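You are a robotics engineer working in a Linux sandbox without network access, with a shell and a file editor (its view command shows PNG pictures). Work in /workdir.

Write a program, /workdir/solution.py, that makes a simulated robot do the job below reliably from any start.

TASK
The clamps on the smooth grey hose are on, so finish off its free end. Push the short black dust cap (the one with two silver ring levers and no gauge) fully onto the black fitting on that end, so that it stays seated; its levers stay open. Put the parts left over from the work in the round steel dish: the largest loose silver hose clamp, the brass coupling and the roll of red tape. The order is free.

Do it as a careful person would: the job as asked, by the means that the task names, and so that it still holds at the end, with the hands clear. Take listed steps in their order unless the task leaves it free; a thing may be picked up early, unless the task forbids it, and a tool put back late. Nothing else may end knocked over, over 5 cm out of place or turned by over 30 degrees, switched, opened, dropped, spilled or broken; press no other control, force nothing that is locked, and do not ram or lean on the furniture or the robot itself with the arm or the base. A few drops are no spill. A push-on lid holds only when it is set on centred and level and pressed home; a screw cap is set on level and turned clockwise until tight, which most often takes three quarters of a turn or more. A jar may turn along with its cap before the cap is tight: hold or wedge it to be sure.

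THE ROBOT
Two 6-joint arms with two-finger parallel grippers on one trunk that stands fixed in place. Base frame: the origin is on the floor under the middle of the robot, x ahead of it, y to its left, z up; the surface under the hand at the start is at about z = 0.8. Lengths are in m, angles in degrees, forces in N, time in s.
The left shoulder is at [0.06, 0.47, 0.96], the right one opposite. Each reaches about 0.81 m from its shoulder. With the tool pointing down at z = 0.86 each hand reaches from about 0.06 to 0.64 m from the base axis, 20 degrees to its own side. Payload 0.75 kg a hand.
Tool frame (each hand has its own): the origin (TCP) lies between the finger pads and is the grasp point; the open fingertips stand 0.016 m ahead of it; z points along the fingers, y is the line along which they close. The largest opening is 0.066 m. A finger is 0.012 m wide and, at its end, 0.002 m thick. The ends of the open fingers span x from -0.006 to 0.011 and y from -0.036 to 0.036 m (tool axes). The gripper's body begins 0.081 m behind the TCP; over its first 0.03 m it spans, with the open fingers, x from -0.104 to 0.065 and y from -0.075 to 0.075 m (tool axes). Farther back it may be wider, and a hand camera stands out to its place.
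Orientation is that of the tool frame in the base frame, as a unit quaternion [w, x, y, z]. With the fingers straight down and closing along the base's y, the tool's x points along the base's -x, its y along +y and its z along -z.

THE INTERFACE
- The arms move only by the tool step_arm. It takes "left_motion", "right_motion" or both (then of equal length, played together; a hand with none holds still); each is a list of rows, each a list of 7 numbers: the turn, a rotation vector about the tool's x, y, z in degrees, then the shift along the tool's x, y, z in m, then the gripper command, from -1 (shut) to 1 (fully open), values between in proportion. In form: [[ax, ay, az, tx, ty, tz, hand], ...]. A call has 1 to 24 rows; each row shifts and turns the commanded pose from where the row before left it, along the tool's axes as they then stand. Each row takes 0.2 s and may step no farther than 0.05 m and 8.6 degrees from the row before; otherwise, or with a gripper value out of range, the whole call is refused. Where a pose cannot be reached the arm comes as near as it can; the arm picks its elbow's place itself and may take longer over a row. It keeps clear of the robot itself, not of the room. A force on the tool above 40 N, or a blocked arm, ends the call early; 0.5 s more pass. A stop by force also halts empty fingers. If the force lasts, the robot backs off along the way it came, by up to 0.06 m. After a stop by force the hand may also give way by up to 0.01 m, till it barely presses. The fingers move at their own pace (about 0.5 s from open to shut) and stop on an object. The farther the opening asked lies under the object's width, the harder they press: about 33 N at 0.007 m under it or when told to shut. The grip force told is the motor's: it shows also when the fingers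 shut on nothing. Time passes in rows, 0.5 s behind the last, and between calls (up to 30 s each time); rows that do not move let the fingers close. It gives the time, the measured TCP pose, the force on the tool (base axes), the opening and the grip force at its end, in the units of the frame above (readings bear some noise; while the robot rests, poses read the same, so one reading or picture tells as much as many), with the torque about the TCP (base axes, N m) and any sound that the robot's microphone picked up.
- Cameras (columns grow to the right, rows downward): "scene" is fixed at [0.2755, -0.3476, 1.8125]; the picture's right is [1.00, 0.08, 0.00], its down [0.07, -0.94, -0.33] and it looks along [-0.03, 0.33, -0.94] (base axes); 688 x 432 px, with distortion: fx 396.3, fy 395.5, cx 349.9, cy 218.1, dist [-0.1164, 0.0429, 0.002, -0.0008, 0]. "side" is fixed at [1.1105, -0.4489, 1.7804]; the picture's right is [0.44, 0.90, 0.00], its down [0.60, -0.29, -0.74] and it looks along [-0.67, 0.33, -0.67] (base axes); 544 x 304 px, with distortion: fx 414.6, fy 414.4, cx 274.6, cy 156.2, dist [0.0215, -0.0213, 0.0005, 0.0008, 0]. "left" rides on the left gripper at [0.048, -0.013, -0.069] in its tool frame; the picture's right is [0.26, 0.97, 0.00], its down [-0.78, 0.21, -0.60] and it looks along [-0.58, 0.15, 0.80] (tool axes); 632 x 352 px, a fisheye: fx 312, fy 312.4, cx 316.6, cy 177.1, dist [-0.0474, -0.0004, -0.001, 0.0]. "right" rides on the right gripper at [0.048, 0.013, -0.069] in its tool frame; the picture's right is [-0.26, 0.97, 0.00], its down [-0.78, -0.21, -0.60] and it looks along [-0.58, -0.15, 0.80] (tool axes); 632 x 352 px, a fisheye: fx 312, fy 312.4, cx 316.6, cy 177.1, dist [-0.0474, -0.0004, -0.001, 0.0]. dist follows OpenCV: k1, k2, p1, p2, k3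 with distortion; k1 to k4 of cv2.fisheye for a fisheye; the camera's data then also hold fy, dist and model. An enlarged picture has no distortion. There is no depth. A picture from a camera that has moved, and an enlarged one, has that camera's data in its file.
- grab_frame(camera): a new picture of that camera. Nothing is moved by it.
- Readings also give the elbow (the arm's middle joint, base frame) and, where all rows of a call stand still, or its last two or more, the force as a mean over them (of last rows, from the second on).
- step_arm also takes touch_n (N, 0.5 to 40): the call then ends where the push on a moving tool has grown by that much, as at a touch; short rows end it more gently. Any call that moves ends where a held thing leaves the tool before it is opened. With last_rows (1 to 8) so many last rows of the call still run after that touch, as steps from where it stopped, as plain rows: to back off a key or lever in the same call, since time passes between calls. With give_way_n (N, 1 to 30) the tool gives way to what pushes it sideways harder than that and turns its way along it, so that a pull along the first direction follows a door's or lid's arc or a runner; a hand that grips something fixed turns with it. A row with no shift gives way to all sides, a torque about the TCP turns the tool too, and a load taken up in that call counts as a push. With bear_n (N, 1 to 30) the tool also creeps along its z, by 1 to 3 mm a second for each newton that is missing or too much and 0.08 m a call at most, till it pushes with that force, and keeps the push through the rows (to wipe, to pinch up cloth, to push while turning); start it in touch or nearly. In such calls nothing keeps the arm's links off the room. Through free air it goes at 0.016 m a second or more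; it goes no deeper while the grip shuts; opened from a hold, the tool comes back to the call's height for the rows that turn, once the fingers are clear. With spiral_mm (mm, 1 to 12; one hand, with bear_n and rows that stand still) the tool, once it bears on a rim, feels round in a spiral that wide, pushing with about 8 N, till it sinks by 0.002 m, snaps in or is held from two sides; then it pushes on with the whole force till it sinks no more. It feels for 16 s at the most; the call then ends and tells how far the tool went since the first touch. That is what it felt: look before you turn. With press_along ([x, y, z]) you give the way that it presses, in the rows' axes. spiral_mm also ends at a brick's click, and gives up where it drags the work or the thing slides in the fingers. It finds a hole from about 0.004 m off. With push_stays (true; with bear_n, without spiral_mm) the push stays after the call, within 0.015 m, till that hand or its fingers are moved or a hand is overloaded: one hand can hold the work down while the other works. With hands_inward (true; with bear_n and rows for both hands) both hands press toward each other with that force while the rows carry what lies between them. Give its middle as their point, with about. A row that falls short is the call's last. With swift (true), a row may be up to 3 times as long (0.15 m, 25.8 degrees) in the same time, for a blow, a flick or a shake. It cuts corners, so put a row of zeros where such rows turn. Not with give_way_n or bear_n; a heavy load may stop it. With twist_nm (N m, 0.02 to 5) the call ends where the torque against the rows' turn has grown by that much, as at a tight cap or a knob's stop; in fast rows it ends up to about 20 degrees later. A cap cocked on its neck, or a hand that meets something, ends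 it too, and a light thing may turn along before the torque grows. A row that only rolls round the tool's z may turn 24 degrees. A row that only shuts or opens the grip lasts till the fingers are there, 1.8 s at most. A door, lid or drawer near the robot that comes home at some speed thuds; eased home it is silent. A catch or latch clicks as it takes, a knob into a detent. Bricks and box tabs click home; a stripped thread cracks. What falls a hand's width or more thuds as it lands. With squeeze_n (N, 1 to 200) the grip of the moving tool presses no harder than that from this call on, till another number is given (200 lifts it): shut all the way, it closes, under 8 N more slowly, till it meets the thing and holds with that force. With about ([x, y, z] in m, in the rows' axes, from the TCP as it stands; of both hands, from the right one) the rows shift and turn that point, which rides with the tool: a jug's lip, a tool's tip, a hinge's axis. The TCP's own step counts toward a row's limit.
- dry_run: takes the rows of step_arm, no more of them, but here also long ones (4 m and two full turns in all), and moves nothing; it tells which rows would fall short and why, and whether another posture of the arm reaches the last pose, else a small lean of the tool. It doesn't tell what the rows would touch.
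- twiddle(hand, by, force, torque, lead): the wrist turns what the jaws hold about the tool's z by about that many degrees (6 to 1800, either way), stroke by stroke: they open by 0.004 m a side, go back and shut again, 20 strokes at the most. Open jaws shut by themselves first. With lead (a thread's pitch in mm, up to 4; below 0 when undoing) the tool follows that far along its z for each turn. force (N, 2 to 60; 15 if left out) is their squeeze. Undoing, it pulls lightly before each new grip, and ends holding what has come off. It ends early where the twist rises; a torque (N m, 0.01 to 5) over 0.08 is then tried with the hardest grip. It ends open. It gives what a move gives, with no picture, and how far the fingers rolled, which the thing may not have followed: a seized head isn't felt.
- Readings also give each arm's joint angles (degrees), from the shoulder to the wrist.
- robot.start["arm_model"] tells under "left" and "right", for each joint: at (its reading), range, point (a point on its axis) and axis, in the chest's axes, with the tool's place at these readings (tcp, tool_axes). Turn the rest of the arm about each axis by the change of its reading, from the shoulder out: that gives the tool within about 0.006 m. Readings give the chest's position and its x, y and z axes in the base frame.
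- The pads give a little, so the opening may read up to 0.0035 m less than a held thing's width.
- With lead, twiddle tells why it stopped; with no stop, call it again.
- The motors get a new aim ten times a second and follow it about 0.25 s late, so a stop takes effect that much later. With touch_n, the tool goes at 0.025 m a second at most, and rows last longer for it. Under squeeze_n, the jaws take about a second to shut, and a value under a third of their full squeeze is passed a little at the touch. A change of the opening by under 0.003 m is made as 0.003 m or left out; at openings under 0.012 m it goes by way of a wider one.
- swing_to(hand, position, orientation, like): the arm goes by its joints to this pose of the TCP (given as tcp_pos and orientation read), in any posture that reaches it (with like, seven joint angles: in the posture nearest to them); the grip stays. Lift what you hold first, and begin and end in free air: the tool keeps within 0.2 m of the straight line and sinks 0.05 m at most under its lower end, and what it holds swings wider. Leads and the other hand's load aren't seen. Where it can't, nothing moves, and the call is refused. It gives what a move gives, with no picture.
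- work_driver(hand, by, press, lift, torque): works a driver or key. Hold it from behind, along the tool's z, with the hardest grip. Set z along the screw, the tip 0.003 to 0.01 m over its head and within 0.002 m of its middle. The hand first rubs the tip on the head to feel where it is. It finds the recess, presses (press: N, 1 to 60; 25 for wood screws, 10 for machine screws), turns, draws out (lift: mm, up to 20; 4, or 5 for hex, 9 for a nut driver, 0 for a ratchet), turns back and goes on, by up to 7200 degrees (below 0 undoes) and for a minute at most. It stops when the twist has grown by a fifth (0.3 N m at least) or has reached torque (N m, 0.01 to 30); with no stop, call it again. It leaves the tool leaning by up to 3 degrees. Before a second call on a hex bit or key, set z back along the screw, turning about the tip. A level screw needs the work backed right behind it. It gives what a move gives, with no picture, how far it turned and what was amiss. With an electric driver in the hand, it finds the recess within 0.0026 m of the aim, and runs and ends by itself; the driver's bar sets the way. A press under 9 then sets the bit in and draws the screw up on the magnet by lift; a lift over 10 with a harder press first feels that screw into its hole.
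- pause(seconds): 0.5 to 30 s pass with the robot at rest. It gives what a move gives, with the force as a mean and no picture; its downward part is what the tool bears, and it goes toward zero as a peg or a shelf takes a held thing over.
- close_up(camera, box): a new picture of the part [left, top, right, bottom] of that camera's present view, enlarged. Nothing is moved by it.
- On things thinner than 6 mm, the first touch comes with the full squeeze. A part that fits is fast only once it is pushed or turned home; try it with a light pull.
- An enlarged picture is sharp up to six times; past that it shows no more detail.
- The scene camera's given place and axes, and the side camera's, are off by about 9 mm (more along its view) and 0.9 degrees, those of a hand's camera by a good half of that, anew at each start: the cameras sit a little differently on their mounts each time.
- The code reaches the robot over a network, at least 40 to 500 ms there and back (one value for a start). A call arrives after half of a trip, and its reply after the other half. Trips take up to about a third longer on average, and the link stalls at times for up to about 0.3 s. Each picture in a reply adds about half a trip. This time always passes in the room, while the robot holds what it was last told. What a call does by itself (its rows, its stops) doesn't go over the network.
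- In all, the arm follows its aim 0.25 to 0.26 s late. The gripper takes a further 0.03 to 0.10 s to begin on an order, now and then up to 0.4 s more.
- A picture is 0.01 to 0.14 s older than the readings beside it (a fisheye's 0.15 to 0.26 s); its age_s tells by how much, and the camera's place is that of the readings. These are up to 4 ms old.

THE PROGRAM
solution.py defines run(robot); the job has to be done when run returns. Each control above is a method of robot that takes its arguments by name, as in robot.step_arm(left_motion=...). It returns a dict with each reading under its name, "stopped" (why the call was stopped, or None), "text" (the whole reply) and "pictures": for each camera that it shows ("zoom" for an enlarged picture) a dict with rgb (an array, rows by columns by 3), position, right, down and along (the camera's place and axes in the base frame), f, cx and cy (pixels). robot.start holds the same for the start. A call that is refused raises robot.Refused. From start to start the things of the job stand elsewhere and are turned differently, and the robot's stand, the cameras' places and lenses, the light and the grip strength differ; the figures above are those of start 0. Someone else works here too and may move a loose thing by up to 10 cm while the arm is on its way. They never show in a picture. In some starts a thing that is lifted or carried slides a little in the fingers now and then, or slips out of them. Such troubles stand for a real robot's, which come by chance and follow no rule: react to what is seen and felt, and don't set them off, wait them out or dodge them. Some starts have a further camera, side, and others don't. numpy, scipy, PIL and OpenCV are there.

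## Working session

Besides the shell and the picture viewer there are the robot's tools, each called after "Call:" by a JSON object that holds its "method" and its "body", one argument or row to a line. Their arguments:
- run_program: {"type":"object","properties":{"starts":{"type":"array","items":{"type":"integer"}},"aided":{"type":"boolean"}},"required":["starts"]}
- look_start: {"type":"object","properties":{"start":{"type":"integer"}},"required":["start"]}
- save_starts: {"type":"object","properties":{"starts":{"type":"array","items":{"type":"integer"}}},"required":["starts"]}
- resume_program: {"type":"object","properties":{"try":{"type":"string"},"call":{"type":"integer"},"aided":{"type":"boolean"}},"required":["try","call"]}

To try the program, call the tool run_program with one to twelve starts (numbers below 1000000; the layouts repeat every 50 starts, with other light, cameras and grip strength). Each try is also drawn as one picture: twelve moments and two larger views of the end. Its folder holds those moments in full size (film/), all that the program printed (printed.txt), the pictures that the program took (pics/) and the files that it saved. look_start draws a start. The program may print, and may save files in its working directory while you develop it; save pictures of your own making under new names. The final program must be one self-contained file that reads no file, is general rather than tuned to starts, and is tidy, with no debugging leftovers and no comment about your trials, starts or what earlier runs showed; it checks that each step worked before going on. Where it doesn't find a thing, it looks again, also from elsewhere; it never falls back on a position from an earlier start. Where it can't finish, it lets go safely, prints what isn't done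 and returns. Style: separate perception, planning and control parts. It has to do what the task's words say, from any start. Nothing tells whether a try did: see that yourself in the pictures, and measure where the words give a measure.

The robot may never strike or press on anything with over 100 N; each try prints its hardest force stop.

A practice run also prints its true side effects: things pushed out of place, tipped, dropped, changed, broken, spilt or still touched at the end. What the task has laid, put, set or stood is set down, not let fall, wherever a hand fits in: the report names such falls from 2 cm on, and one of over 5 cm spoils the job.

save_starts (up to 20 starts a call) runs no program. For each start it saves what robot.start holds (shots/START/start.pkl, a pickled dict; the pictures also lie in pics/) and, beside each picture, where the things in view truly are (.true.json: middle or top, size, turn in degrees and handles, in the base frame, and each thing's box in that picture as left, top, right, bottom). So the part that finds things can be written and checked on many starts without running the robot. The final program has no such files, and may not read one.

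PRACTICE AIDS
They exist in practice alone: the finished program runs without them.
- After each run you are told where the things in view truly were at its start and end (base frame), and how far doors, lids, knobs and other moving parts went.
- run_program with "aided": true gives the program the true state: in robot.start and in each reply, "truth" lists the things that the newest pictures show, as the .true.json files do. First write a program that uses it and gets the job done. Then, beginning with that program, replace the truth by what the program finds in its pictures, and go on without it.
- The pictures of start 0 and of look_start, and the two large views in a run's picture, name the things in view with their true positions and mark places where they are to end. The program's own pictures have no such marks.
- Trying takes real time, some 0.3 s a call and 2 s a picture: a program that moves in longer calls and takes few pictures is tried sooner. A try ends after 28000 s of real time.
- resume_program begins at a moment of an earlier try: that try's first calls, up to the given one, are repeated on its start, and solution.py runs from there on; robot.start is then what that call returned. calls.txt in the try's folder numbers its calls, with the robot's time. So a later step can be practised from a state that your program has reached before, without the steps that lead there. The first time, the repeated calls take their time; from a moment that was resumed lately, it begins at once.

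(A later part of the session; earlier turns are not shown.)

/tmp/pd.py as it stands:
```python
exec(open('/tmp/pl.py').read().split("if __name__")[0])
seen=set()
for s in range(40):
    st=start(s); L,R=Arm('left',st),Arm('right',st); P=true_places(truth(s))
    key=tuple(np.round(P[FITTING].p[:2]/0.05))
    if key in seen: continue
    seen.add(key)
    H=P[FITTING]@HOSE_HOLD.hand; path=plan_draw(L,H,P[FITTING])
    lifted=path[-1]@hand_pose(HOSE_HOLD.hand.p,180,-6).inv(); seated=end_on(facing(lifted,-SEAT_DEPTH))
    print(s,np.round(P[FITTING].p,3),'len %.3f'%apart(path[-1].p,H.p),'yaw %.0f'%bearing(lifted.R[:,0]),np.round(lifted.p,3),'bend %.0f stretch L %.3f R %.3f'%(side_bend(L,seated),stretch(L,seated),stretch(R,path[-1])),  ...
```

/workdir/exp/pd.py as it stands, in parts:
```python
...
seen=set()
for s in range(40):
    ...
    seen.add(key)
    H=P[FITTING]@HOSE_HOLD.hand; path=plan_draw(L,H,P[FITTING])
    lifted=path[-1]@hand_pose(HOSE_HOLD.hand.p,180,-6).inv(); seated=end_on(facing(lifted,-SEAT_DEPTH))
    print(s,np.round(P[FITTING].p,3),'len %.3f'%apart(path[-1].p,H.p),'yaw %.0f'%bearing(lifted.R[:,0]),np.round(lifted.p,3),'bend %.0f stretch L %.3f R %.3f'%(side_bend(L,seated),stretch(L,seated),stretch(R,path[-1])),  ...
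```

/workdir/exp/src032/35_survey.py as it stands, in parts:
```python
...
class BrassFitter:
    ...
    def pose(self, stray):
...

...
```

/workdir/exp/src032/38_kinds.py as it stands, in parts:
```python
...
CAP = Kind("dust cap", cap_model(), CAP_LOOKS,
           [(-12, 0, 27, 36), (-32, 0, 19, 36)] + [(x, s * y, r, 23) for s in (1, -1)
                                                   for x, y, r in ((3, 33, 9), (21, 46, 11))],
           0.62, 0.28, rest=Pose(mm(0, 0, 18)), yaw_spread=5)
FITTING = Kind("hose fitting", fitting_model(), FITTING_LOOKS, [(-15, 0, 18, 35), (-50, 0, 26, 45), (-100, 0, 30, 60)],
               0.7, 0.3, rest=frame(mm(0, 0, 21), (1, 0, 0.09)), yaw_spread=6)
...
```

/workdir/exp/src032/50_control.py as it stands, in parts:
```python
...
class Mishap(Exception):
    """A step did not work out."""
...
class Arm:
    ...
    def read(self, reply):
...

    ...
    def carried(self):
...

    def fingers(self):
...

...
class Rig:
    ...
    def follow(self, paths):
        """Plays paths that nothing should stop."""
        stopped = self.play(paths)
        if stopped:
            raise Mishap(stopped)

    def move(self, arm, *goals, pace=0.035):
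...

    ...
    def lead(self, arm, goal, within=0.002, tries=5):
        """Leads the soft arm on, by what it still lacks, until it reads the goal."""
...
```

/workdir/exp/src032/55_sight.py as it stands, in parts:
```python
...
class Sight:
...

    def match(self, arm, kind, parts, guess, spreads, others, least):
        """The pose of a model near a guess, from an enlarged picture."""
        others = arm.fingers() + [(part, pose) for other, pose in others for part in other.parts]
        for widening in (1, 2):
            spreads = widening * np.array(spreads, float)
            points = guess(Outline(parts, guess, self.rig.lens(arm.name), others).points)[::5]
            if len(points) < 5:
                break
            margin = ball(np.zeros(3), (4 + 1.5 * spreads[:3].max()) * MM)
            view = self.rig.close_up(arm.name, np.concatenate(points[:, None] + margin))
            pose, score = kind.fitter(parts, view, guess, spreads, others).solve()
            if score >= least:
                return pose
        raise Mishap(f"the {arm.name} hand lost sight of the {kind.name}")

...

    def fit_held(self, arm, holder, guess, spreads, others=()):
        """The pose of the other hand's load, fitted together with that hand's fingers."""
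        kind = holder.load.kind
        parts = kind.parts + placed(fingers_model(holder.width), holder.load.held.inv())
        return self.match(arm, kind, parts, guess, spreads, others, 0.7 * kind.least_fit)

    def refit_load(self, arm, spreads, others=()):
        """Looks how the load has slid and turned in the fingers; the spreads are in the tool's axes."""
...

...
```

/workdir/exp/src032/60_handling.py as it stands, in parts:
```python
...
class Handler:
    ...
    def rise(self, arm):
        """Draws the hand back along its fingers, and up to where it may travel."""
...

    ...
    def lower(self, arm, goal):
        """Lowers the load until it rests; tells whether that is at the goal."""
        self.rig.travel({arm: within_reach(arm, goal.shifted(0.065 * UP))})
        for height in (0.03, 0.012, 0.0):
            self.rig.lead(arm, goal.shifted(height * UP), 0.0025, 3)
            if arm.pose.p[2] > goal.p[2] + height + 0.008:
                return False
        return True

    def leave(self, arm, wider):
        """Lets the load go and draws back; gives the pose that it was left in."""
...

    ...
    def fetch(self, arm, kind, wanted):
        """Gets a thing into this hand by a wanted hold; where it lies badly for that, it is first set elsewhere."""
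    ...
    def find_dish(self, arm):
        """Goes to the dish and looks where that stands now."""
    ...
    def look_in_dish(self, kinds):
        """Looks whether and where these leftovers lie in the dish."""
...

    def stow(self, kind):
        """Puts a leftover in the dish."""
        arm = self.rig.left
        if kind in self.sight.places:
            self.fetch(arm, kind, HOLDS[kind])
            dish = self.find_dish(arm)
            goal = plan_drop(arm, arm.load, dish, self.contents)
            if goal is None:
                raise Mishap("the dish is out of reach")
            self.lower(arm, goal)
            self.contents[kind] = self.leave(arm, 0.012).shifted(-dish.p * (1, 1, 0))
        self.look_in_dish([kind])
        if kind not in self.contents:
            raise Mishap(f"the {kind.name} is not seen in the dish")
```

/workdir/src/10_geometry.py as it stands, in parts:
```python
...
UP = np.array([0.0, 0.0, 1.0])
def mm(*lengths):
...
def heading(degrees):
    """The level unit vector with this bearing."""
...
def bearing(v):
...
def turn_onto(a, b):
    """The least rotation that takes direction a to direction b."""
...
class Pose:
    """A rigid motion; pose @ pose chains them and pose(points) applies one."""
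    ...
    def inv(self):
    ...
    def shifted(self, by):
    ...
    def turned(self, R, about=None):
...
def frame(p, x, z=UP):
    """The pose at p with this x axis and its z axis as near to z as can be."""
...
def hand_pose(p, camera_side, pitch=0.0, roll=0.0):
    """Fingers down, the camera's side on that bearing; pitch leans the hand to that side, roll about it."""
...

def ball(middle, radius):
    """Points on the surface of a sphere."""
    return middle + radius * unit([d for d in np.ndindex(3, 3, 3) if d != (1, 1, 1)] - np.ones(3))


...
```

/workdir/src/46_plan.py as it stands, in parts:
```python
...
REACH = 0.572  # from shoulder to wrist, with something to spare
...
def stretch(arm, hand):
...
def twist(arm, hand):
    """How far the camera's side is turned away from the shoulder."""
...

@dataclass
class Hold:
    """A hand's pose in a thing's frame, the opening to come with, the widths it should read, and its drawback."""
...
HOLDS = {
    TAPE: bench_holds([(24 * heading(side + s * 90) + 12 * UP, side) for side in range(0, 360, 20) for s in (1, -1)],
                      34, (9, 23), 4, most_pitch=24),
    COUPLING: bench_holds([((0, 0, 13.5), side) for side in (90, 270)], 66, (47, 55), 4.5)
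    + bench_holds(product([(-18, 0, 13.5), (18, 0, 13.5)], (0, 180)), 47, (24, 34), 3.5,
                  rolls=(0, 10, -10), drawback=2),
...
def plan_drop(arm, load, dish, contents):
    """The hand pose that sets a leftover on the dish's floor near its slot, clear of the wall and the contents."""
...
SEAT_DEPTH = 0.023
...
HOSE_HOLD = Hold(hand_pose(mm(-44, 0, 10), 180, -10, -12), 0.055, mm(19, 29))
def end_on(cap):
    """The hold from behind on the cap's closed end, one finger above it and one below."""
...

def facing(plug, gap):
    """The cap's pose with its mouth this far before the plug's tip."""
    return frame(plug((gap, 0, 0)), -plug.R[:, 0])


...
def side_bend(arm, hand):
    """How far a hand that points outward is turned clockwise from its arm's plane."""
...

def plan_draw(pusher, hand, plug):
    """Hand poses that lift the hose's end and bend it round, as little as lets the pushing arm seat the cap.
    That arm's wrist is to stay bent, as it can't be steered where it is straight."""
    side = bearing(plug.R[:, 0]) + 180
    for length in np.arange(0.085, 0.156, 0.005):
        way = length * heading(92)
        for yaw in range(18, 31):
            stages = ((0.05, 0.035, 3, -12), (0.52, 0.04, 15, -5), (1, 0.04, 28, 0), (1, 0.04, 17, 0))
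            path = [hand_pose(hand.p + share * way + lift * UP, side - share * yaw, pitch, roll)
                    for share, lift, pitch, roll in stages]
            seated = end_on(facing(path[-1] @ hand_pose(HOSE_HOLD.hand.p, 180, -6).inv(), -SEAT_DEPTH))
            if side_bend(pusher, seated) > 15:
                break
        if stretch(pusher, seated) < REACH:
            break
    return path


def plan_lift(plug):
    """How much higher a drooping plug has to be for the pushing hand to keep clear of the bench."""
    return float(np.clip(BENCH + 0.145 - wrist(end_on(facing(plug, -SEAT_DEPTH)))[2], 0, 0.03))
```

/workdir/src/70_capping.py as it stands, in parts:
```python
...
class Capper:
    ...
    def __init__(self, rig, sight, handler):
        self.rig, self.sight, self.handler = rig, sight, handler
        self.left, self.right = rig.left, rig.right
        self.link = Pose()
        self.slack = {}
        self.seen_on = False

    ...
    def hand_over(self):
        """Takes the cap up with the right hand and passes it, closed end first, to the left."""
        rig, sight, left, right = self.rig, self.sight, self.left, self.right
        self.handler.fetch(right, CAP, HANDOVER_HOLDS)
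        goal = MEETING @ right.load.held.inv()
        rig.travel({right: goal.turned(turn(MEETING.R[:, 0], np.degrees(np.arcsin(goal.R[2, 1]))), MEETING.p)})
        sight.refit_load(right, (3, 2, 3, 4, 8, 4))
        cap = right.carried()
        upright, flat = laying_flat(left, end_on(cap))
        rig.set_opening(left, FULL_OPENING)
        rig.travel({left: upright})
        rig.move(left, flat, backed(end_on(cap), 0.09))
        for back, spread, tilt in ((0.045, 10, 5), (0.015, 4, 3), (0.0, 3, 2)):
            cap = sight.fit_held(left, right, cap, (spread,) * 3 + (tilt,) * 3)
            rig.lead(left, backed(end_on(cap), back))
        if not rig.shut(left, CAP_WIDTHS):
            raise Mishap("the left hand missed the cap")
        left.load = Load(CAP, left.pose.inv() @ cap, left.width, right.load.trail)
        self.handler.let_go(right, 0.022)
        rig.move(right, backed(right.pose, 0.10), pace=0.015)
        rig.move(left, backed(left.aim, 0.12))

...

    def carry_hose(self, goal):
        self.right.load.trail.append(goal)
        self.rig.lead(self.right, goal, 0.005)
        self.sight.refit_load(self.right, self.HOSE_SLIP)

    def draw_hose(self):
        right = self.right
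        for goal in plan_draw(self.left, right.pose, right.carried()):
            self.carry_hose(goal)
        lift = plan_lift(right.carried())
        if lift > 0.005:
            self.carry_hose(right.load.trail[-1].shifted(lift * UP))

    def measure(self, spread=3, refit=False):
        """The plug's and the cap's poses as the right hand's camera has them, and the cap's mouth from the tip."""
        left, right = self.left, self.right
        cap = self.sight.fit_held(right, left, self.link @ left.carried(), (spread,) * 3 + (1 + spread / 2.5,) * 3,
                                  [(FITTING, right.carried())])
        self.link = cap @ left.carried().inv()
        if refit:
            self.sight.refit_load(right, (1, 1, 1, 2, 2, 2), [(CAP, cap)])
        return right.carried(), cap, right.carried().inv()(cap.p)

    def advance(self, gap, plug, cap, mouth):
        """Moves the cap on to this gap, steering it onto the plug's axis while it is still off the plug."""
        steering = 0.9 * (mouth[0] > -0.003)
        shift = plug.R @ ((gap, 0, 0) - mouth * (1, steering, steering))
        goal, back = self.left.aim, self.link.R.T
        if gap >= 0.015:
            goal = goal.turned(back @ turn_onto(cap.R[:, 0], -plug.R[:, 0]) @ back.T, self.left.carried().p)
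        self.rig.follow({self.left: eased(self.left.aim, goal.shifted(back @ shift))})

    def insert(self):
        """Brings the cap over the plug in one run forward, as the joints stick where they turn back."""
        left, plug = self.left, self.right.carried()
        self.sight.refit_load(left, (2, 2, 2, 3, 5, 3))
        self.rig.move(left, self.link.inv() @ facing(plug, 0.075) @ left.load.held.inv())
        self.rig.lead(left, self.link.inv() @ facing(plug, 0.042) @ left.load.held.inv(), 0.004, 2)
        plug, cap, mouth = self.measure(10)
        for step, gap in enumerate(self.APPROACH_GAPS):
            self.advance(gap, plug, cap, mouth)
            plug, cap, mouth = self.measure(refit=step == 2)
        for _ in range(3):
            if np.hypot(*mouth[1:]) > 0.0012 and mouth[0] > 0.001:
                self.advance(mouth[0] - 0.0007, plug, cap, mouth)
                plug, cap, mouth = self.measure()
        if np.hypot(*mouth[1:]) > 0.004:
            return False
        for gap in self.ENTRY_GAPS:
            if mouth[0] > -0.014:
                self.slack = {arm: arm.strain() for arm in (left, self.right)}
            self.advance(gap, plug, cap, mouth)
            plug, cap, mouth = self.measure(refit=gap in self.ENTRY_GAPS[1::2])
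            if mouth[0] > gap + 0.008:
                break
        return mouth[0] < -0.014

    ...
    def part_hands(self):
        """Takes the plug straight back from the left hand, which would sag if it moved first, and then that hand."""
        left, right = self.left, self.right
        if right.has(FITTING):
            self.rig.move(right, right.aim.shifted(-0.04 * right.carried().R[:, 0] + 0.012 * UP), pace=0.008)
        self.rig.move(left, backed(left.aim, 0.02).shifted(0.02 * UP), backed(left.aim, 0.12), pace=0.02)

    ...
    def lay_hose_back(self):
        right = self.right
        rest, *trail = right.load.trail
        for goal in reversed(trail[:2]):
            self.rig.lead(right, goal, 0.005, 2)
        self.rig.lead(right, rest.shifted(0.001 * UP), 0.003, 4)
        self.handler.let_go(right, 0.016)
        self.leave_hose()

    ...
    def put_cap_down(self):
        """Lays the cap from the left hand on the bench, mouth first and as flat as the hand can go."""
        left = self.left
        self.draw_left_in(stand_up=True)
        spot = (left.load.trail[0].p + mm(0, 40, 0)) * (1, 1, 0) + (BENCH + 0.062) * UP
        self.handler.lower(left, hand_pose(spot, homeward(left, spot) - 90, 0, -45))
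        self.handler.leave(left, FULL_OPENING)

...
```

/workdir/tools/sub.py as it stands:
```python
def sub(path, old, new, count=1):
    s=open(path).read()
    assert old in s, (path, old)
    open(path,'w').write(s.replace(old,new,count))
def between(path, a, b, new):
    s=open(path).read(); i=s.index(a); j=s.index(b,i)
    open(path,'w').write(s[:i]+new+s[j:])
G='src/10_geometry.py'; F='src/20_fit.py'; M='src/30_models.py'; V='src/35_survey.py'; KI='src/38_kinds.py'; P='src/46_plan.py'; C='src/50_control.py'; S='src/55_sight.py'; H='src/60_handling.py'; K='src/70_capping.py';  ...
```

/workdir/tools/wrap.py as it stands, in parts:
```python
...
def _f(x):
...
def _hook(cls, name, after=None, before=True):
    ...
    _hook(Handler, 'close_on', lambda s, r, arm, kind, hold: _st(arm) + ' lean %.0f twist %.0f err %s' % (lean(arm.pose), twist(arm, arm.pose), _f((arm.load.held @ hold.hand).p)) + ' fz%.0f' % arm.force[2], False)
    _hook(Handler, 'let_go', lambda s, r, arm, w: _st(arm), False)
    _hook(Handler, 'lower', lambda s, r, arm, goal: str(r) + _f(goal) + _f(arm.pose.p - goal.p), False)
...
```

```bash
cd /workdir; mkdir -p exp/src034; cp src/* exp/src034/; python3 - <<'E'
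exec(open('tools/sub.py').read())
# stops
sub(C,'''@dataclass
class Load:''','''class Stopped(Mishap):
    """The robot ended a move early."""


@dataclass
class Load:''')
sub(C,'''            raise Mishap(stopped)''','''            raise Stopped(stopped)''')
# levelling and a second try at the dish
sub(G,'''def ball(middle, radius):''','''def levelled(pose, about):
    """The pose turned about a point until its z axis stands upright."""
    return pose.turned(turn_onto(pose.R[:, 2], UP), about)


def ball(middle, radius):''')
sub(H,'''            self.rig.lead(arm, goal.shifted(height * UP), 0.0025, 3)
            if arm.pose''','''            with suppress(Stopped):
                self.rig.lead(arm, goal.shifted(height * UP), 0.0025, 3)
            if arm.pose''')
between(H,'''    def stow(self, kind):''','''        self.look_in_dish([kind])''','''    def put_in_dish(self, arm):
        """Sets the load in the dish. That stands level, so the tilt it is seen with is an error of the readings."""
        kind = arm.load.kind
        for retries in (1, 0):
            dish = levelled(self.find_dish(arm), arm.pose.p)
            goal = plan_drop(arm, arm.load, dish, self.contents)
            if goal is None:
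                raise Mishap("the dish is out of reach")
            if self.lower(arm, goal) or not retries:
                break
            self.rise(arm)
        self.contents[kind] = self.leave(arm, 0.012).shifted(-dish.p * (1, 1, 0))

    def stow(self, kind):
        """Puts a leftover in the dish."""
        if kind in self.sight.places:
            self.fetch(self.rig.left, kind, HOLDS[kind])
            self.put_in_dish(self.rig.left)
''')
# the link between the arms
sub(K,'''        left.load = Load(CAP, left.pose.inv() @ cap, left.width, right.load.trail)
''','''        left.load = Load(CAP, left.pose.inv() @ cap, left.width, right.load.trail)
        self.link = Pose(0.75 * (right.carried().p - cap.p))
''')
sub(K,'''        self.link = Pose()
''','''        self.link = Pose()  # from where the left arm's readings put a thing to where the right arm's do
''')
sub(S,'''    def fit_held(self, arm, holder, guess, spreads, others=()):''','''    def fit_held(self, arm, holder, guess, spreads, others=(), least=0.2):''')
sub(S,'''others, 0.7 * kind.least_fit)''','''others, least)''')
between(K,'''    def measure(self''','''        self.link = cap @''','''    def measure(self, spread=3, refit=False):
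        """The plug's and the cap's poses as the right hand's camera has them, and the cap's mouth from the tip."""
        left, right = self.left, self.right
        cap = self.sight.fit_held(right, left, self.link @ left.carried(), (spread,) * 3 + (1 + spread / 2.5,) * 3,
                                  [(FITTING, right.carried())], least=0.17 + 0.007 * spread)
''')
between(K,'''    def insert(self):''','''        for step, gap in enumerate''','''    def present(self):
        """Holds the cap before the plug, and to either side of that until it shows between the right fingers."""
        left, plug = self.left, self.right.carried()
        self.sight.refit_load(left, (2, 2, 2, 3, 5, 3))
        self.rig.move(left, self.link.inv() @ facing(plug, 0.075) @ left.load.held.inv())
        for aside in mm(0, 22, -22):
            cap = facing(plug, 0.042).shifted(aside * plug.R[:, 1])
            self.rig.lead(left, self.link.inv() @ cap @ left.load.held.inv(), 0.004, 2)
            with suppress(Mishap):
                return self.measure(10)
        raise Mishap("the right hand does not see the cap")

    def insert(self):
        """Brings the cap over the plug in one run forward, as the joints stick where they turn back."""
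        plug, cap, mouth = self.present()
''')
sub(K,'''for arm in (left, self.right)}
            self.advance''','''for arm in (self.left, self.right)}
            self.advance''')
# hauling the hose
between(K,'''    def carry_hose(self, goal):''','''    def draw_hose(self):''','''    def haul(self, goal, within, tries):
        """Leads the hose's end to a goal; the hose's pull and the arm's own friction may stop it on the way."""
        for _ in range(5):
            with suppress(Stopped):
                return self.rig.lead(self.right, goal, within, tries)

    def carry_hose(self, goal):
        self.right.load.trail.append(goal)
        self.haul(goal, 0.005, 5)
        self.sight.refit_load(self.right, self.HOSE_SLIP)

''')
sub(K,'''            self.rig.lead(right, goal, 0.005, 2)
        self.rig.lead(right, rest.shifted(0.001 * UP), 0.003, 4)''','''            self.haul(goal, 0.005, 2)
        self.haul(rest.shifted(0.001 * UP), 0.003, 4)''')
sub(K,'''            self.rig.move(right, right.aim.shifted(-0.04 * right.carried().R[:, 0] + 0.012 * UP), pace=0.008)''',
'''            with suppress(Stopped):
                self.rig.move(right, right.aim.shifted(-0.04 * right.carried().R[:, 0] + 0.012 * UP), pace=0.008)''')
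sub(K,'plan_draw(self.left, right.pose, right.carried())','plan_draw(self.left, right, right.pose, right.carried())')
between(P,'def plan_draw(','def plan_lift','''def plan_draw(pusher, holder, hand, plug):
    """Hand poses that lift the hose's end and bend it round, as little as lets the pushing arm seat the cap.
    That arm's wrist is to stay bent, as it can't be steered where it is straight. Where the holding arm has far
    to reach, its hand leans toward the shoulder."""
    side = bearing(plug.R[:, 0]) + 180
    for length in np.arange(0.085, 0.156, 0.005):
        way = length * heading(92)
        far = stretch(holder, hand_pose(hand.p + way + 0.04 * UP, side - 24, 17))
        roll = np.interp(far, (0.54, 0.575), (0, -12))
        stages = ((0.05, 0.035, 3, -12), (0.52, 0.04, 15, roll / 2 - 5), (1, 0.04, 28, roll), (1, 0.04, 17, roll))
        for yaw in range(18, 36):
            path = [hand_pose(hand.p + share * way + lift * UP, side - share * yaw, *leans)
                    for share, lift, *leans in stages]
            seated = end_on(facing(path[-1] @ hand_pose(HOSE_HOLD.hand.p, 180, -6).inv(), -SEAT_DEPTH))
            if side_bend(pusher, seated) > 15:
                break
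        if stretch(pusher, seated) < REACH:
            break
    return path


''')
sub('exp/pd.py','plan_draw(L,H,','plan_draw(L,R,H,')
sub('exp/pd.py',"'twistR %.0f'%twist(R,path[-1]))","'twistR %.0f'%twist(R,path[-1]), [round(stretch(R,p),3) for p in [H]+path])")
sub(W,"    _hook(Handler, 'let_go'","    _hook(Handler, 'put_in_dish', lambda s, r, arm: ' '.join(_f(k) + _f(p) for k, p in s.contents.items()), False)\n    _hook(Handler, 'let_go'")
E
tools/build.sh src/90_main.py; head -5 exp/pl.py; python3 exp/pd.py
```

```text
2062 solution.py
exec(open('/workdir/tools/dev.py').read())
import time,types
N={'insulating tape':TAPE,'brass coupling':COUPLING,'wide hose clamp':CLAMP,'steel parts dish':DISH,'dust cap':CAP,'cam adapter':FITTING}
def true_places(T):
    out={}
0 [ 0.453 -0.309  0.821] len 0.130 yaw 111 [ 0.466 -0.167  0.875] bend 15 stretch L 0.570 R 0.499 twistR 86 [0.478, 0.499, 0.506, 0.495, 0.499]
1 [ 0.453 -0.209  0.821] len 0.085 yaw 113 [ 0.466 -0.113  0.875] bend 16 stretch L 0.525 R 0.527 twistR 83 [0.523, 0.539, 0.537, 0.521, 0.527]
2 [ 0.453 -0.259  0.821] len 0.085 yaw 111 [ 0.468 -0.162  0.875] bend 16 stretch L 0.566 R 0.502 twistR 86 [0.498, 0.517, 0.516, 0.498, 0.502]
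8 [ 0.503 -0.259  0.821] len 0.115 yaw 115 [ 0.513 -0.134  0.875] bend 16 stretch L 0.569 R 0.589 twistR 91 [0.543, 0.562, 0.58, 0.587, 0.589]
20 [ 0.503 -0.308  0.821] len 0.155 yaw 115 [ 0.512 -0.143  0.875] bend 16 stretch L 0.575 R 0.577 twistR 91 [0.525, 0.546, 0.566, 0.575, 0.577]
23 [ 0.503 -0.209  0.821] len 0.085 yaw 116 [ 0.513 -0.115  0.875] bend 16 stretch L 0.553 R 0.611 twistR 90 [0.565, 0.582, 0.601, 0.609, 0.611]
```

```bash
cd /workdir; python3 - <<'E'
exec(open('tools/sub.py').read())
sub(P,'roll = np.interp(far, (0.54, 0.575), (0, -12))','roll = np.interp(far, (0.535, 0.575), (0, 11))')
sub(P,'''def facing(plug, gap):
    """The cap's pose with its mouth this far before the plug's tip."""
    return frame(plug((gap, 0, 0)), -plug.R[:, 0])''','''def facing(plug, gap, up=UP):
    """The cap's pose with its mouth this far before the plug's tip."""
    return frame(plug((gap, 0, 0)), -plug.R[:, 0], up)''')
sub(K,'''    def advance(self, gap''','''    def station(self, gap):
        """Where the cap should be at this gap, its levers to either side of the right fingers."""
        return facing(self.right.carried(), gap, -self.right.pose.R[:, 2])

    def advance(self, gap''')
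sub(K,'''back @ turn_onto(cap.R[:, 0], -plug.R[:, 0]) @ back.T''','''back @ self.station(gap).R @ cap.R.T @ back.T''')
sub(K,'''        left, plug = self.left, self.right.carried()
        self.sight.refit_load(left''','''        left = self.left
        self.sight.refit_load(left''')
sub(K,'facing(plug, 0.075)','self.station(0.075)')
sub(K,'cap = facing(plug, 0.042).shifted(aside * plug.R[:, 1])','cap = self.station(0.042) @ Pose((0, aside, 0))')
E
tools/build.sh src/90_main.py; python3 exp/pd.py; sed -n '/def station/,/def bear/p' src/70_capping.py
```

```text
2066 solution.py
0 [ 0.453 -0.309  0.821] len 0.130 yaw 111 [ 0.466 -0.167  0.875] bend 15 stretch L 0.570 R 0.499 twistR 86 [0.478, 0.499, 0.506, 0.495, 0.499]
1 [ 0.453 -0.209  0.821] len 0.085 yaw 113 [ 0.466 -0.113  0.875] bend 16 stretch L 0.525 R 0.527 twistR 83 [0.523, 0.539, 0.537, 0.521, 0.527]
2 [ 0.453 -0.259  0.821] len 0.085 yaw 111 [ 0.468 -0.162  0.875] bend 16 stretch L 0.566 R 0.502 twistR 86 [0.498, 0.517, 0.516, 0.498, 0.502]
8 [ 0.503 -0.259  0.821] len 0.115 yaw 115 [ 0.515 -0.133  0.875] bend 16 stretch L 0.569 R 0.535 twistR 87 [0.543, 0.562, 0.555, 0.533, 0.535]
20 [ 0.503 -0.308  0.821] len 0.155 yaw 114 [ 0.514 -0.142  0.875] bend 16 stretch L 0.576 R 0.535 twistR 87 [0.525, 0.546, 0.547, 0.533, 0.535]
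23 [ 0.503 -0.209  0.821] len 0.085 yaw 116 [ 0.516 -0.113  0.875] bend 16 stretch L 0.554 R 0.536 twistR 85 [0.565, 0.582, 0.565, 0.534, 0.536]
    def station(self, gap):
        """Where the cap should be at this gap, its levers to either side of the right fingers."""
        return facing(self.right.carried(), gap, -self.right.pose.R[:, 2])

    def advance(self, gap, plug, cap, mouth):
        """Moves the cap on to this gap, steering it onto the plug's axis while it is still off the plug."""
        steering = 0.9 * (mouth[0] > -0.003)
        shift = plug.R @ ((gap, 0, 0) - mouth * (1, steering, steering))
        goal, back = self.left.aim, self.link.R.T
        if gap >= 0.015:
            goal = goal.turned(back @ self.station(gap).R @ cap.R.T @ back.T, self.left.carried().p)
        self.rig.follow({self.left: eased(self.left.aim, goal.shifted(back @ shift))})

    def present(self):
        """Holds the cap before the plug, and to either side of that until it shows between the right fingers."""
        left = self.left
        self.sight.refit_load(left, (2, 2, 2, 3, 5, 3))
        self.rig.move(left, self.link.inv() @ self.station(0.075) @ left.load.held.inv())
        for aside in mm(0, 22, -22):
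            cap = self.station(0.042) @ Pose((0, aside, 0))
            self.rig.lead(left, self.link.inv() @ cap @ left.load.held.inv(), 0.004, 2)
            with suppress(Mishap):
                return self.measure(10)
        raise Mishap("the right hand does not see the cap")

    def insert(self):
        """Brings the cap over the plug in one run forward, as the joints stick where they turn back."""
        plug, cap, mouth = self.present()
        for step, gap in enumerate(self.APPROACH_GAPS):
            self.advance(gap, plug, cap, mouth)
            plug, cap, mouth = self.measure(refit=step == 2)
        for _ in range(3):
            if np.hypot(*mouth[1:]) > 0.0012 and mouth[0] > 0.001:
                self.advance(mouth[0] - 0.0007, plug, cap, mouth)
                plug, cap, mouth = self.measure()
        if np.hypot(*mouth[1:]) > 0.004:
            return False
        for gap in self.ENTRY_GAPS:
            if mouth[0] > -0.014:
                self.slack = {arm: arm.strain() for arm in (self.left, self.right)}
            self.advance(gap, plug, cap, mouth)
            plug, cap, mouth = self.measure(refit=gap in self.ENTRY_GAPS[1::2])
            if mouth[0] > gap + 0.008:
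                break
        return mouth[0] < -0.014

    def bear(self, forces, giving=0.0):
```

Call:
{"method": "run_program", "body": {
  "starts": [118,132,121,120]
}}

```text
start 118: the program ran to its end; ended at 1296 s after 852 calls; force stops 8, the hardest at 40 N; side effects: none; picture: runs/035_start118/film.png
truly, at the start (base frame, m): wide hose clamp middle [0.451, 0.085, 0.805], turned 65.0 degrees; steel parts dish middle [0.346, 0.281, 0.821], turned -116.0 degrees; cam adapter middle [0.478, -0.28, 0.817], turned -132.0 degrees; brass coupling middle [0.309, 0.071, 0.814], turned 151.0 degrees; insulating tape middle [0.268, -0.059, 0.809], turned -132.0 degrees; dust cap second cam lever middle [0.341, -0.054, 0.818], turned to 125.0 degrees (shut 0.0, open 125.0); dust cap middle [0.369, -0.02, 0.818], turned 90.0 degrees; dust cap first cam lever middle [0.341, 0.015, 0.818], turned to 125.0 degrees (shut 0.0, open 125.0); rear clamp screw middle [0.484, -0.309, 0.827], turned to 0.0 degrees (shut 0.0, open 1980.0); wide clamp screw middle [0.448, 0.109, 0.805], turned to -0.0 degrees (shut 0.0, open 720.0); nut driver middle [0.528, 0.022, 0.816], turned 94.0 degrees; outlet hose middle [0.608, -0.268, 0.847]; gauge coupler first cam lever middle [0.509, 0.241, 0.818], turned to 0.0 degrees (shut 0.0, open 125.0); test valve lever middle [0.516, 0.315, 0.845], turned to 0.0 degrees (shut 0.0, open 90.0); gauge coupler middle [0.532, 0.29, 0.827], turned -177.0 degrees; timber offcut middle [0.64, -0.264, 0.818], turned 90.0 degrees
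truly, at the end (base frame, m): wide hose clamp middle [0.329, 0.252, 0.819], turned 22.0 degrees; steel parts dish middle [0.346, 0.281, 0.821], turned -116.0 degrees; cam adapter middle [0.481, -0.301, 0.817], turned -125.0 degrees; brass coupling middle [0.376, 0.282, 0.828], turned -124.0 degrees; insulating tape middle [0.333, 0.309, 0.823], turned -108.0 degrees; wide clamp screw middle [0.344, 0.271, 0.819], turned to 0.0 degrees (shut 0.0, open 720.0); dust cap first cam lever middle [0.46, -0.322, 0.823], turned to 125.0 degrees (shut 0.0, open 125.0); rear clamp screw middle [0.491, -0.328, 0.829], turned to 0.9 degrees (shut 0.0, open 1980.0); dust cap middle [0.457, -0.278, 0.82], turned -125.0 degrees; test valve lever middle [0.516, 0.315, 0.845], turned to 0.0 degrees (shut 0.0, open 90.0); dust cap second cam lever middle [0.5, -0.266, 0.818], turned to 125.0 degrees (shut 0.0, open 125.0); gauge coupler middle [0.532, 0.29, 0.827], turned -177.0 degrees; gauge coupler first cam lever middle [0.509, 0.241, 0.818], turned to 0.0 degrees (shut 0.0, open 125.0); outlet hose middle [0.612, -0.273, 0.849]; gauge coupler second cam lever middle [0.56, 0.243, 0.818], turned to 0.0 degrees (shut 0.0, open 125.0); clamp tray middle [0.65, 0.365, 0.815], turned 90.0 degrees
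truly, parts that move: dust cap second cam lever turns from 0 (shut) to 125 (open) degrees: 125 at the start, 125 to 125 on the way, 125 at the end; dust cap first cam lever turns from 0 (shut) to 125 (open) degrees: 125 at the start, 125 to 125 on the way, 125 at the end; rear clamp screw turns from 0 (shut) to 1980 (open) degrees: 0 at the start, 0 to 0.9 on the way, 0.9 at the end; wide clamp screw turns from 0 (shut) to 720 (open) degrees: -0 at the start, -0 to -0 on the way, 0 at the end; gauge coupler first cam lever turns from 0 (shut) to 125 (open) degrees: 0 at the start, 0 to 0 on the way, 0 at the end; test valve lever turns from 0 (shut) to 90 (open) degrees: 0 at the start, 0 to 0 on the way, 0 at the end; gauge coupler second cam lever turns from 0 (shut) to 125 (open) degrees: 0 at the start, 0 to 0 on the way, 0 at the end; gauge needle turns from 0 (shut) to 270 (open) degrees: 0 at the start, 0 to 0 on the way, 0 at the end
While dealing with the dust cap: the cap did not go home.
While dealing with the dust cap: the cap did not go home.
While dealing with the dust cap: the cap did not go home.
While dealing with the dust cap: the right hand lost sight of the dust cap.

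start 132: the program ran to its end; ended at 399 s after 241 calls; force stops 2, the hardest at 40 N; side effects: none; picture: runs/035_start132/film.png
truly, at the start (base frame, m): wide hose clamp middle [0.495, 0.065, 0.805], turned -78.0 degrees; steel parts dish middle [0.371, 0.21, 0.821], turned 143.0 degrees; cam adapter middle [0.528, -0.231, 0.817], turned -132.0 degrees; brass coupling middle [0.339, 0.056, 0.814], turned -43.0 degrees; insulating tape middle [0.316, -0.137, 0.809], turned -90.0 degrees; dust cap first cam lever middle [0.391, 0.064, 0.818], turned to 125.0 degrees (shut 0.0, open 125.0); dust cap middle [0.419, 0.03, 0.818], turned 90.0 degrees; dust cap second cam lever middle [0.391, -0.004, 0.818], turned to 125.0 degrees (shut 0.0, open 125.0); nut driver middle [0.578, 0.072, 0.816], turned 94.0 degrees; gauge coupler first cam lever middle [0.559, 0.291, 0.818], turned to 0.0 degrees (shut 0.0, open 125.0); test valve lever middle [0.566, 0.365, 0.845], turned to 0.0 degrees (shut 0.0, open 90.0); gauge coupler middle [0.582, 0.34, 0.827], turned -177.0 degrees; gauge coupler second cam lever middle [0.61, 0.293, 0.818], turned to 0.0 degrees (shut 0.0, open 125.0); outlet hose middle [0.658, -0.218, 0.847]
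truly, at the end (base frame, m): wide hose clamp middle [0.351, 0.186, 0.819], turned 25.0 degrees; steel parts dish middle [0.366, 0.217, 0.821], turned 143.0 degrees; cam adapter middle [0.529, -0.234, 0.817], turned -131.0 degrees; brass coupling middle [0.398, 0.209, 0.828], turned -89.0 degrees; insulating tape middle [0.342, 0.235, 0.823], turned -42.0 degrees; test valve lever middle [0.566, 0.365, 0.845], turned to 0.0 degrees (shut 0.0, open 90.0); wide clamp screw middle [0.364, 0.205, 0.819], turned to 0.0 degrees (shut 0.0, open 720.0); dust cap first cam lever middle [0.506, -0.254, 0.825], turned to 125.0 degrees (shut 0.0, open 125.0); gauge coupler middle [0.582, 0.34, 0.827], turned -177.0 degrees; battery plug middle [0.635, 0.637, 0.893], turned 90.0 degrees; gauge coupler first cam lever middle [0.559, 0.291, 0.818], turned to 0.0 degrees (shut 0.0, open 125.0); dust cap middle [0.508, -0.209, 0.821], turned -131.0 degrees; pump rocker switch middle [0.631, 0.694, 0.869], turned to -12.0 degrees (shut -12.0, open 12.0); worn rubber gasket middle [0.655, 0.55, 0.802], turned 90.0 degrees; gauge coupler second cam lever middle [0.61, 0.293, 0.818], turned to 0.0 degrees (shut 0.0, open 125.0); dust cap second cam lever middle [0.552, -0.202, 0.817], turned to 125.0 degrees (shut 0.0, open 125.0)
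truly, parts that move: dust cap first cam lever turns from 0 (shut) to 125 (open) degrees: 125 at the start, 125 to 125 on the way, 125 at the end; dust cap second cam lever turns from 0 (shut) to 125 (open) degrees: 125 at the start, 125 to 125 on the way, 125 at the end; gauge coupler first cam lever turns from 0 (shut) to 125 (open) degrees: 0 at the start, 0 to 0 on the way, 0 at the end; test valve lever turns from 0 (shut) to 90 (open) degrees: 0 at the start, 0 to 0 on the way, 0 at the end; gauge coupler second cam lever turns from 0 (shut) to 125 (open) degrees: 0 at the start, 0 to 0 on the way, 0 at the end; pump rocker switch turns from -12 (shut) to 12 (open) degrees: -12 at the start, -12 to -12 on the way, -12 at the end; rear clamp screw turns from 0 (shut) to 1980 (open) degrees: 0 at the start, 0 to 0.1 on the way, 0.1 at the end; wide clamp screw turns from 0 (shut) to 720 (open) degrees: -0 at the start, -0 to -0 on the way, 0 at the end

start 121: the program ran to its end; ended at 361 s after 231 calls; force stops 0; side effects: none; picture: runs/035_start121/film.png
truly, at the start (base frame, m): wide hose clamp middle [0.442, 0.033, 0.805], turned -164.0 degrees; steel parts dish middle [0.367, 0.237, 0.821], turned 175.0 degrees; cam adapter middle [0.478, -0.281, 0.817], turned -132.0 degrees; brass coupling middle [0.286, 0.057, 0.814], turned -4.0 degrees; insulating tape middle [0.275, -0.185, 0.809], turned -142.0 degrees; dust cap second cam lever middle [0.341, -0.054, 0.818], turned to 125.0 degrees (shut 0.0, open 125.0); dust cap middle [0.369, -0.02, 0.818], turned 90.0 degrees; dust cap first cam lever middle [0.341, 0.014, 0.818], turned to 125.0 degrees (shut 0.0, open 125.0); wide clamp screw middle [0.426, 0.015, 0.805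], turned to -0.0 degrees (shut 0.0, open 720.0); rear clamp screw middle [0.484, -0.309, 0.827], turned to 0.0 degrees (shut 0.0, open 1980.0); nut driver middle [0.528, 0.022, 0.816], turned 94.0 degrees; outlet hose middle [0.608, -0.268, 0.847]; gauge coupler first cam lever middle [0.509, 0.241, 0.818], turned to 0.0 degrees (shut 0.0, open 125.0); timber offcut middle [0.64, -0.264, 0.818], turned 90.0 degrees; test valve lever middle [0.516, 0.315, 0.845], turned to 0.0 degrees (shut 0.0, open 90.0); gauge coupler middle [0.532, 0.29, 0.827], turned -177.0 degrees
truly, at the end (base frame, m): wide hose clamp middle [0.359, 0.207, 0.819], turned 108.0 degrees; steel parts dish middle [0.365, 0.239, 0.821], turned 173.0 degrees; cam adapter middle [0.477, -0.285, 0.817], turned -130.0 degrees; brass coupling middle [0.399, 0.245, 0.828], turned 54.0 degrees; insulating tape middle [0.349, 0.264, 0.823], turned -136.0 degrees; dust cap first cam lever middle [0.455, -0.306, 0.822], turned to 125.0 degrees (shut 0.0, open 125.0); rear clamp screw middle [0.484, -0.314, 0.828], turned to 0.0 degrees (shut 0.0, open 1980.0); test valve lever middle [0.516, 0.315, 0.845], turned to 0.0 degrees (shut 0.0, open 90.0); battery plug middle [0.585, 0.587, 0.893], turned 90.0 degrees; wide clamp screw middle [0.341, 0.223, 0.819], turned to 0.0 degrees (shut 0.0, open 720.0); dust cap middle [0.455, -0.261, 0.821], turned -130.0 degrees; pump rocker switch middle [0.581, 0.644, 0.869], turned to -12.0 degrees (shut -12.0, open 12.0); gauge coupler middle [0.532, 0.29, 0.827], turned -177.0 degrees; dust cap second cam lever middle [0.499, -0.253, 0.82], turned to 125.0 degrees (shut 0.0, open 125.0); worn rubber gasket middle [0.605, 0.5, 0.802], turned 90.0 degrees; gauge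 coupler first cam lever middle [0.509, 0.241, 0.818], turned to 0.0 degrees (shut 0.0, open 125.0)
truly, parts that move: dust cap second cam lever turns from 0 (shut) to 125 (open) degrees: 125 at the start, 125 to 125 on the way, 125 at the end; dust cap first cam lever turns from 0 (shut) to 125 (open) degrees: 125 at the start, 125 to 125 on the way, 125 at the end; wide clamp screw turns from 0 (shut) to 720 (open) degrees: -0 at the start, -0 to -0 on the way, 0 at the end; rear clamp screw turns from 0 (shut) to 1980 (open) degrees: 0 at the start, 0 to 0 on the way, 0 at the end; gauge coupler first cam lever turns from 0 (shut) to 125 (open) degrees: 0 at the start, 0 to 0 on the way, 0 at the end; test valve lever turns from 0 (shut) to 90 (open) degrees: 0 at the start, 0 to 0 on the way, 0 at the end; pump rocker switch turns from -12 (shut) to 12 (open) degrees: -12 at the start, -12 to -12 on the way, -12 at the end; battery isolator knob turns from 0 (shut) to 90 (open) degrees: 0 at the start, 0 to 0 on the way, 0 at the end

start 120: the program ran to its end; ended at 436 s after 239 calls; force stops 1, the hardest at 40 N; side effects: none; picture: runs/035_start120/film.png
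truly, at the start (base frame, m): wide hose clamp middle [0.495, 0.053, 0.805], turned 121.0 degrees; steel parts dish middle [0.425, 0.18, 0.821], turned -90.0 degrees; cam adapter middle [0.528, -0.331, 0.817], turned -132.0 degrees; brass coupling middle [0.339, 0.038, 0.814], turned -91.0 degrees; insulating tape middle [0.337, -0.259, 0.809], turned -6.0 degrees; dust cap first cam lever middle [0.391, -0.036, 0.818], turned to 125.0 degrees (shut 0.0, open 125.0); wide clamp screw middle [0.474, 0.065, 0.805], turned to -0.0 degrees (shut 0.0, open 720.0); dust cap middle [0.419, -0.07, 0.818], turned 90.0 degrees; dust cap second cam lever middle [0.391, -0.104, 0.818], turned to 125.0 degrees (shut 0.0, open 125.0); gauge coupler first cam lever middle [0.559, 0.191, 0.818], turned to 0.0 degrees (shut 0.0, open 125.0); nut driver middle [0.578, -0.028, 0.816], turned 94.0 degrees; test valve lever middle [0.566, 0.265, 0.845], turned to 0.0 degrees (shut 0.0, open 90.0); gauge coupler middle [0.582, 0.24, 0.827], turned -177.0 degrees; gauge coupler second cam lever middle [0.61, 0.193, 0.818], turned to 0.0 degrees (shut 0.0, open 125.0); rear clamp screw middle [0.534, -0.359, 0.827], turned to 0.0 degrees (shut 0.0, open 1980.0); hose clamp middle [0.672, 0.31, 0.809], turned -170.0 degrees
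truly, at the end (base frame, m): wide hose clamp middle [0.402, 0.152, 0.819], turned 13.0 degrees; steel parts dish middle [0.425, 0.18, 0.821], turned -90.0 degrees; cam adapter middle [0.527, -0.339, 0.817], turned -129.0 degrees; brass coupling middle [0.454, 0.168, 0.828], turned -109.0 degrees; insulating tape middle [0.412, 0.206, 0.823], turned 18.0 degrees; dust cap first cam lever middle [0.506, -0.359, 0.829], turned to 125.0 degrees (shut 0.0, open 125.0); rear clamp screw middle [0.535, -0.367, 0.828], turned to 0.1 degrees (shut 0.0, open 1980.0); dust cap middle [0.505, -0.315, 0.821], turned -129.0 degrees; dust cap second cam lever middle [0.548, -0.306, 0.813], turned to 125.0 degrees (shut 0.0, open 125.0); test valve lever middle [0.566, 0.265, 0.845], turned to 0.0 degrees (shut 0.0, open 90.0); wide clamp screw middle [0.42, 0.168, 0.819], turned to 0.0 degrees (shut 0.0, open 720.0); worn rubber gasket middle [0.655, 0.45, 0.802], turned 90.0 degrees; outlet hose middle [0.658, -0.32, 0.848]; gauge coupler middle [0.582, 0.24, 0.827], turned -177.0 degrees
truly, parts that move: dust cap first cam lever turns from 0 (shut) to 125 (open) degrees: 125 at the start, 125 to 125 on the way, 125 at the end; wide clamp screw turns from 0 (shut) to 720 (open) degrees: -0 at the start, -0 to -0 on the way, 0 at the end; dust cap second cam lever turns from 0 (shut) to 125 (open) degrees: 125 at the start, 125 to 125 on the way, 125 at the end; gauge coupler first cam lever turns from 0 (shut) to 125 (open) degrees: 0 at the start, 0 to 0 on the way, 0 at the end; test valve lever turns from 0 (shut) to 90 (open) degrees: 0 at the start, 0 to 0 on the way, 0 at the end; gauge coupler second cam lever turns from 0 (shut) to 125 (open) degrees: 0 at the start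, 0 to 0 on the way, 0 at the end; rear clamp screw turns from 0 (shut) to 1980 (open) degrees: 0 at the start, 0 to 0.1 on the way, 0.1 at the end; gauge needle turns from 0 (shut) to 270 (open) degrees: 0 at the start, 0 to 0 on the way, 0 at the end
```

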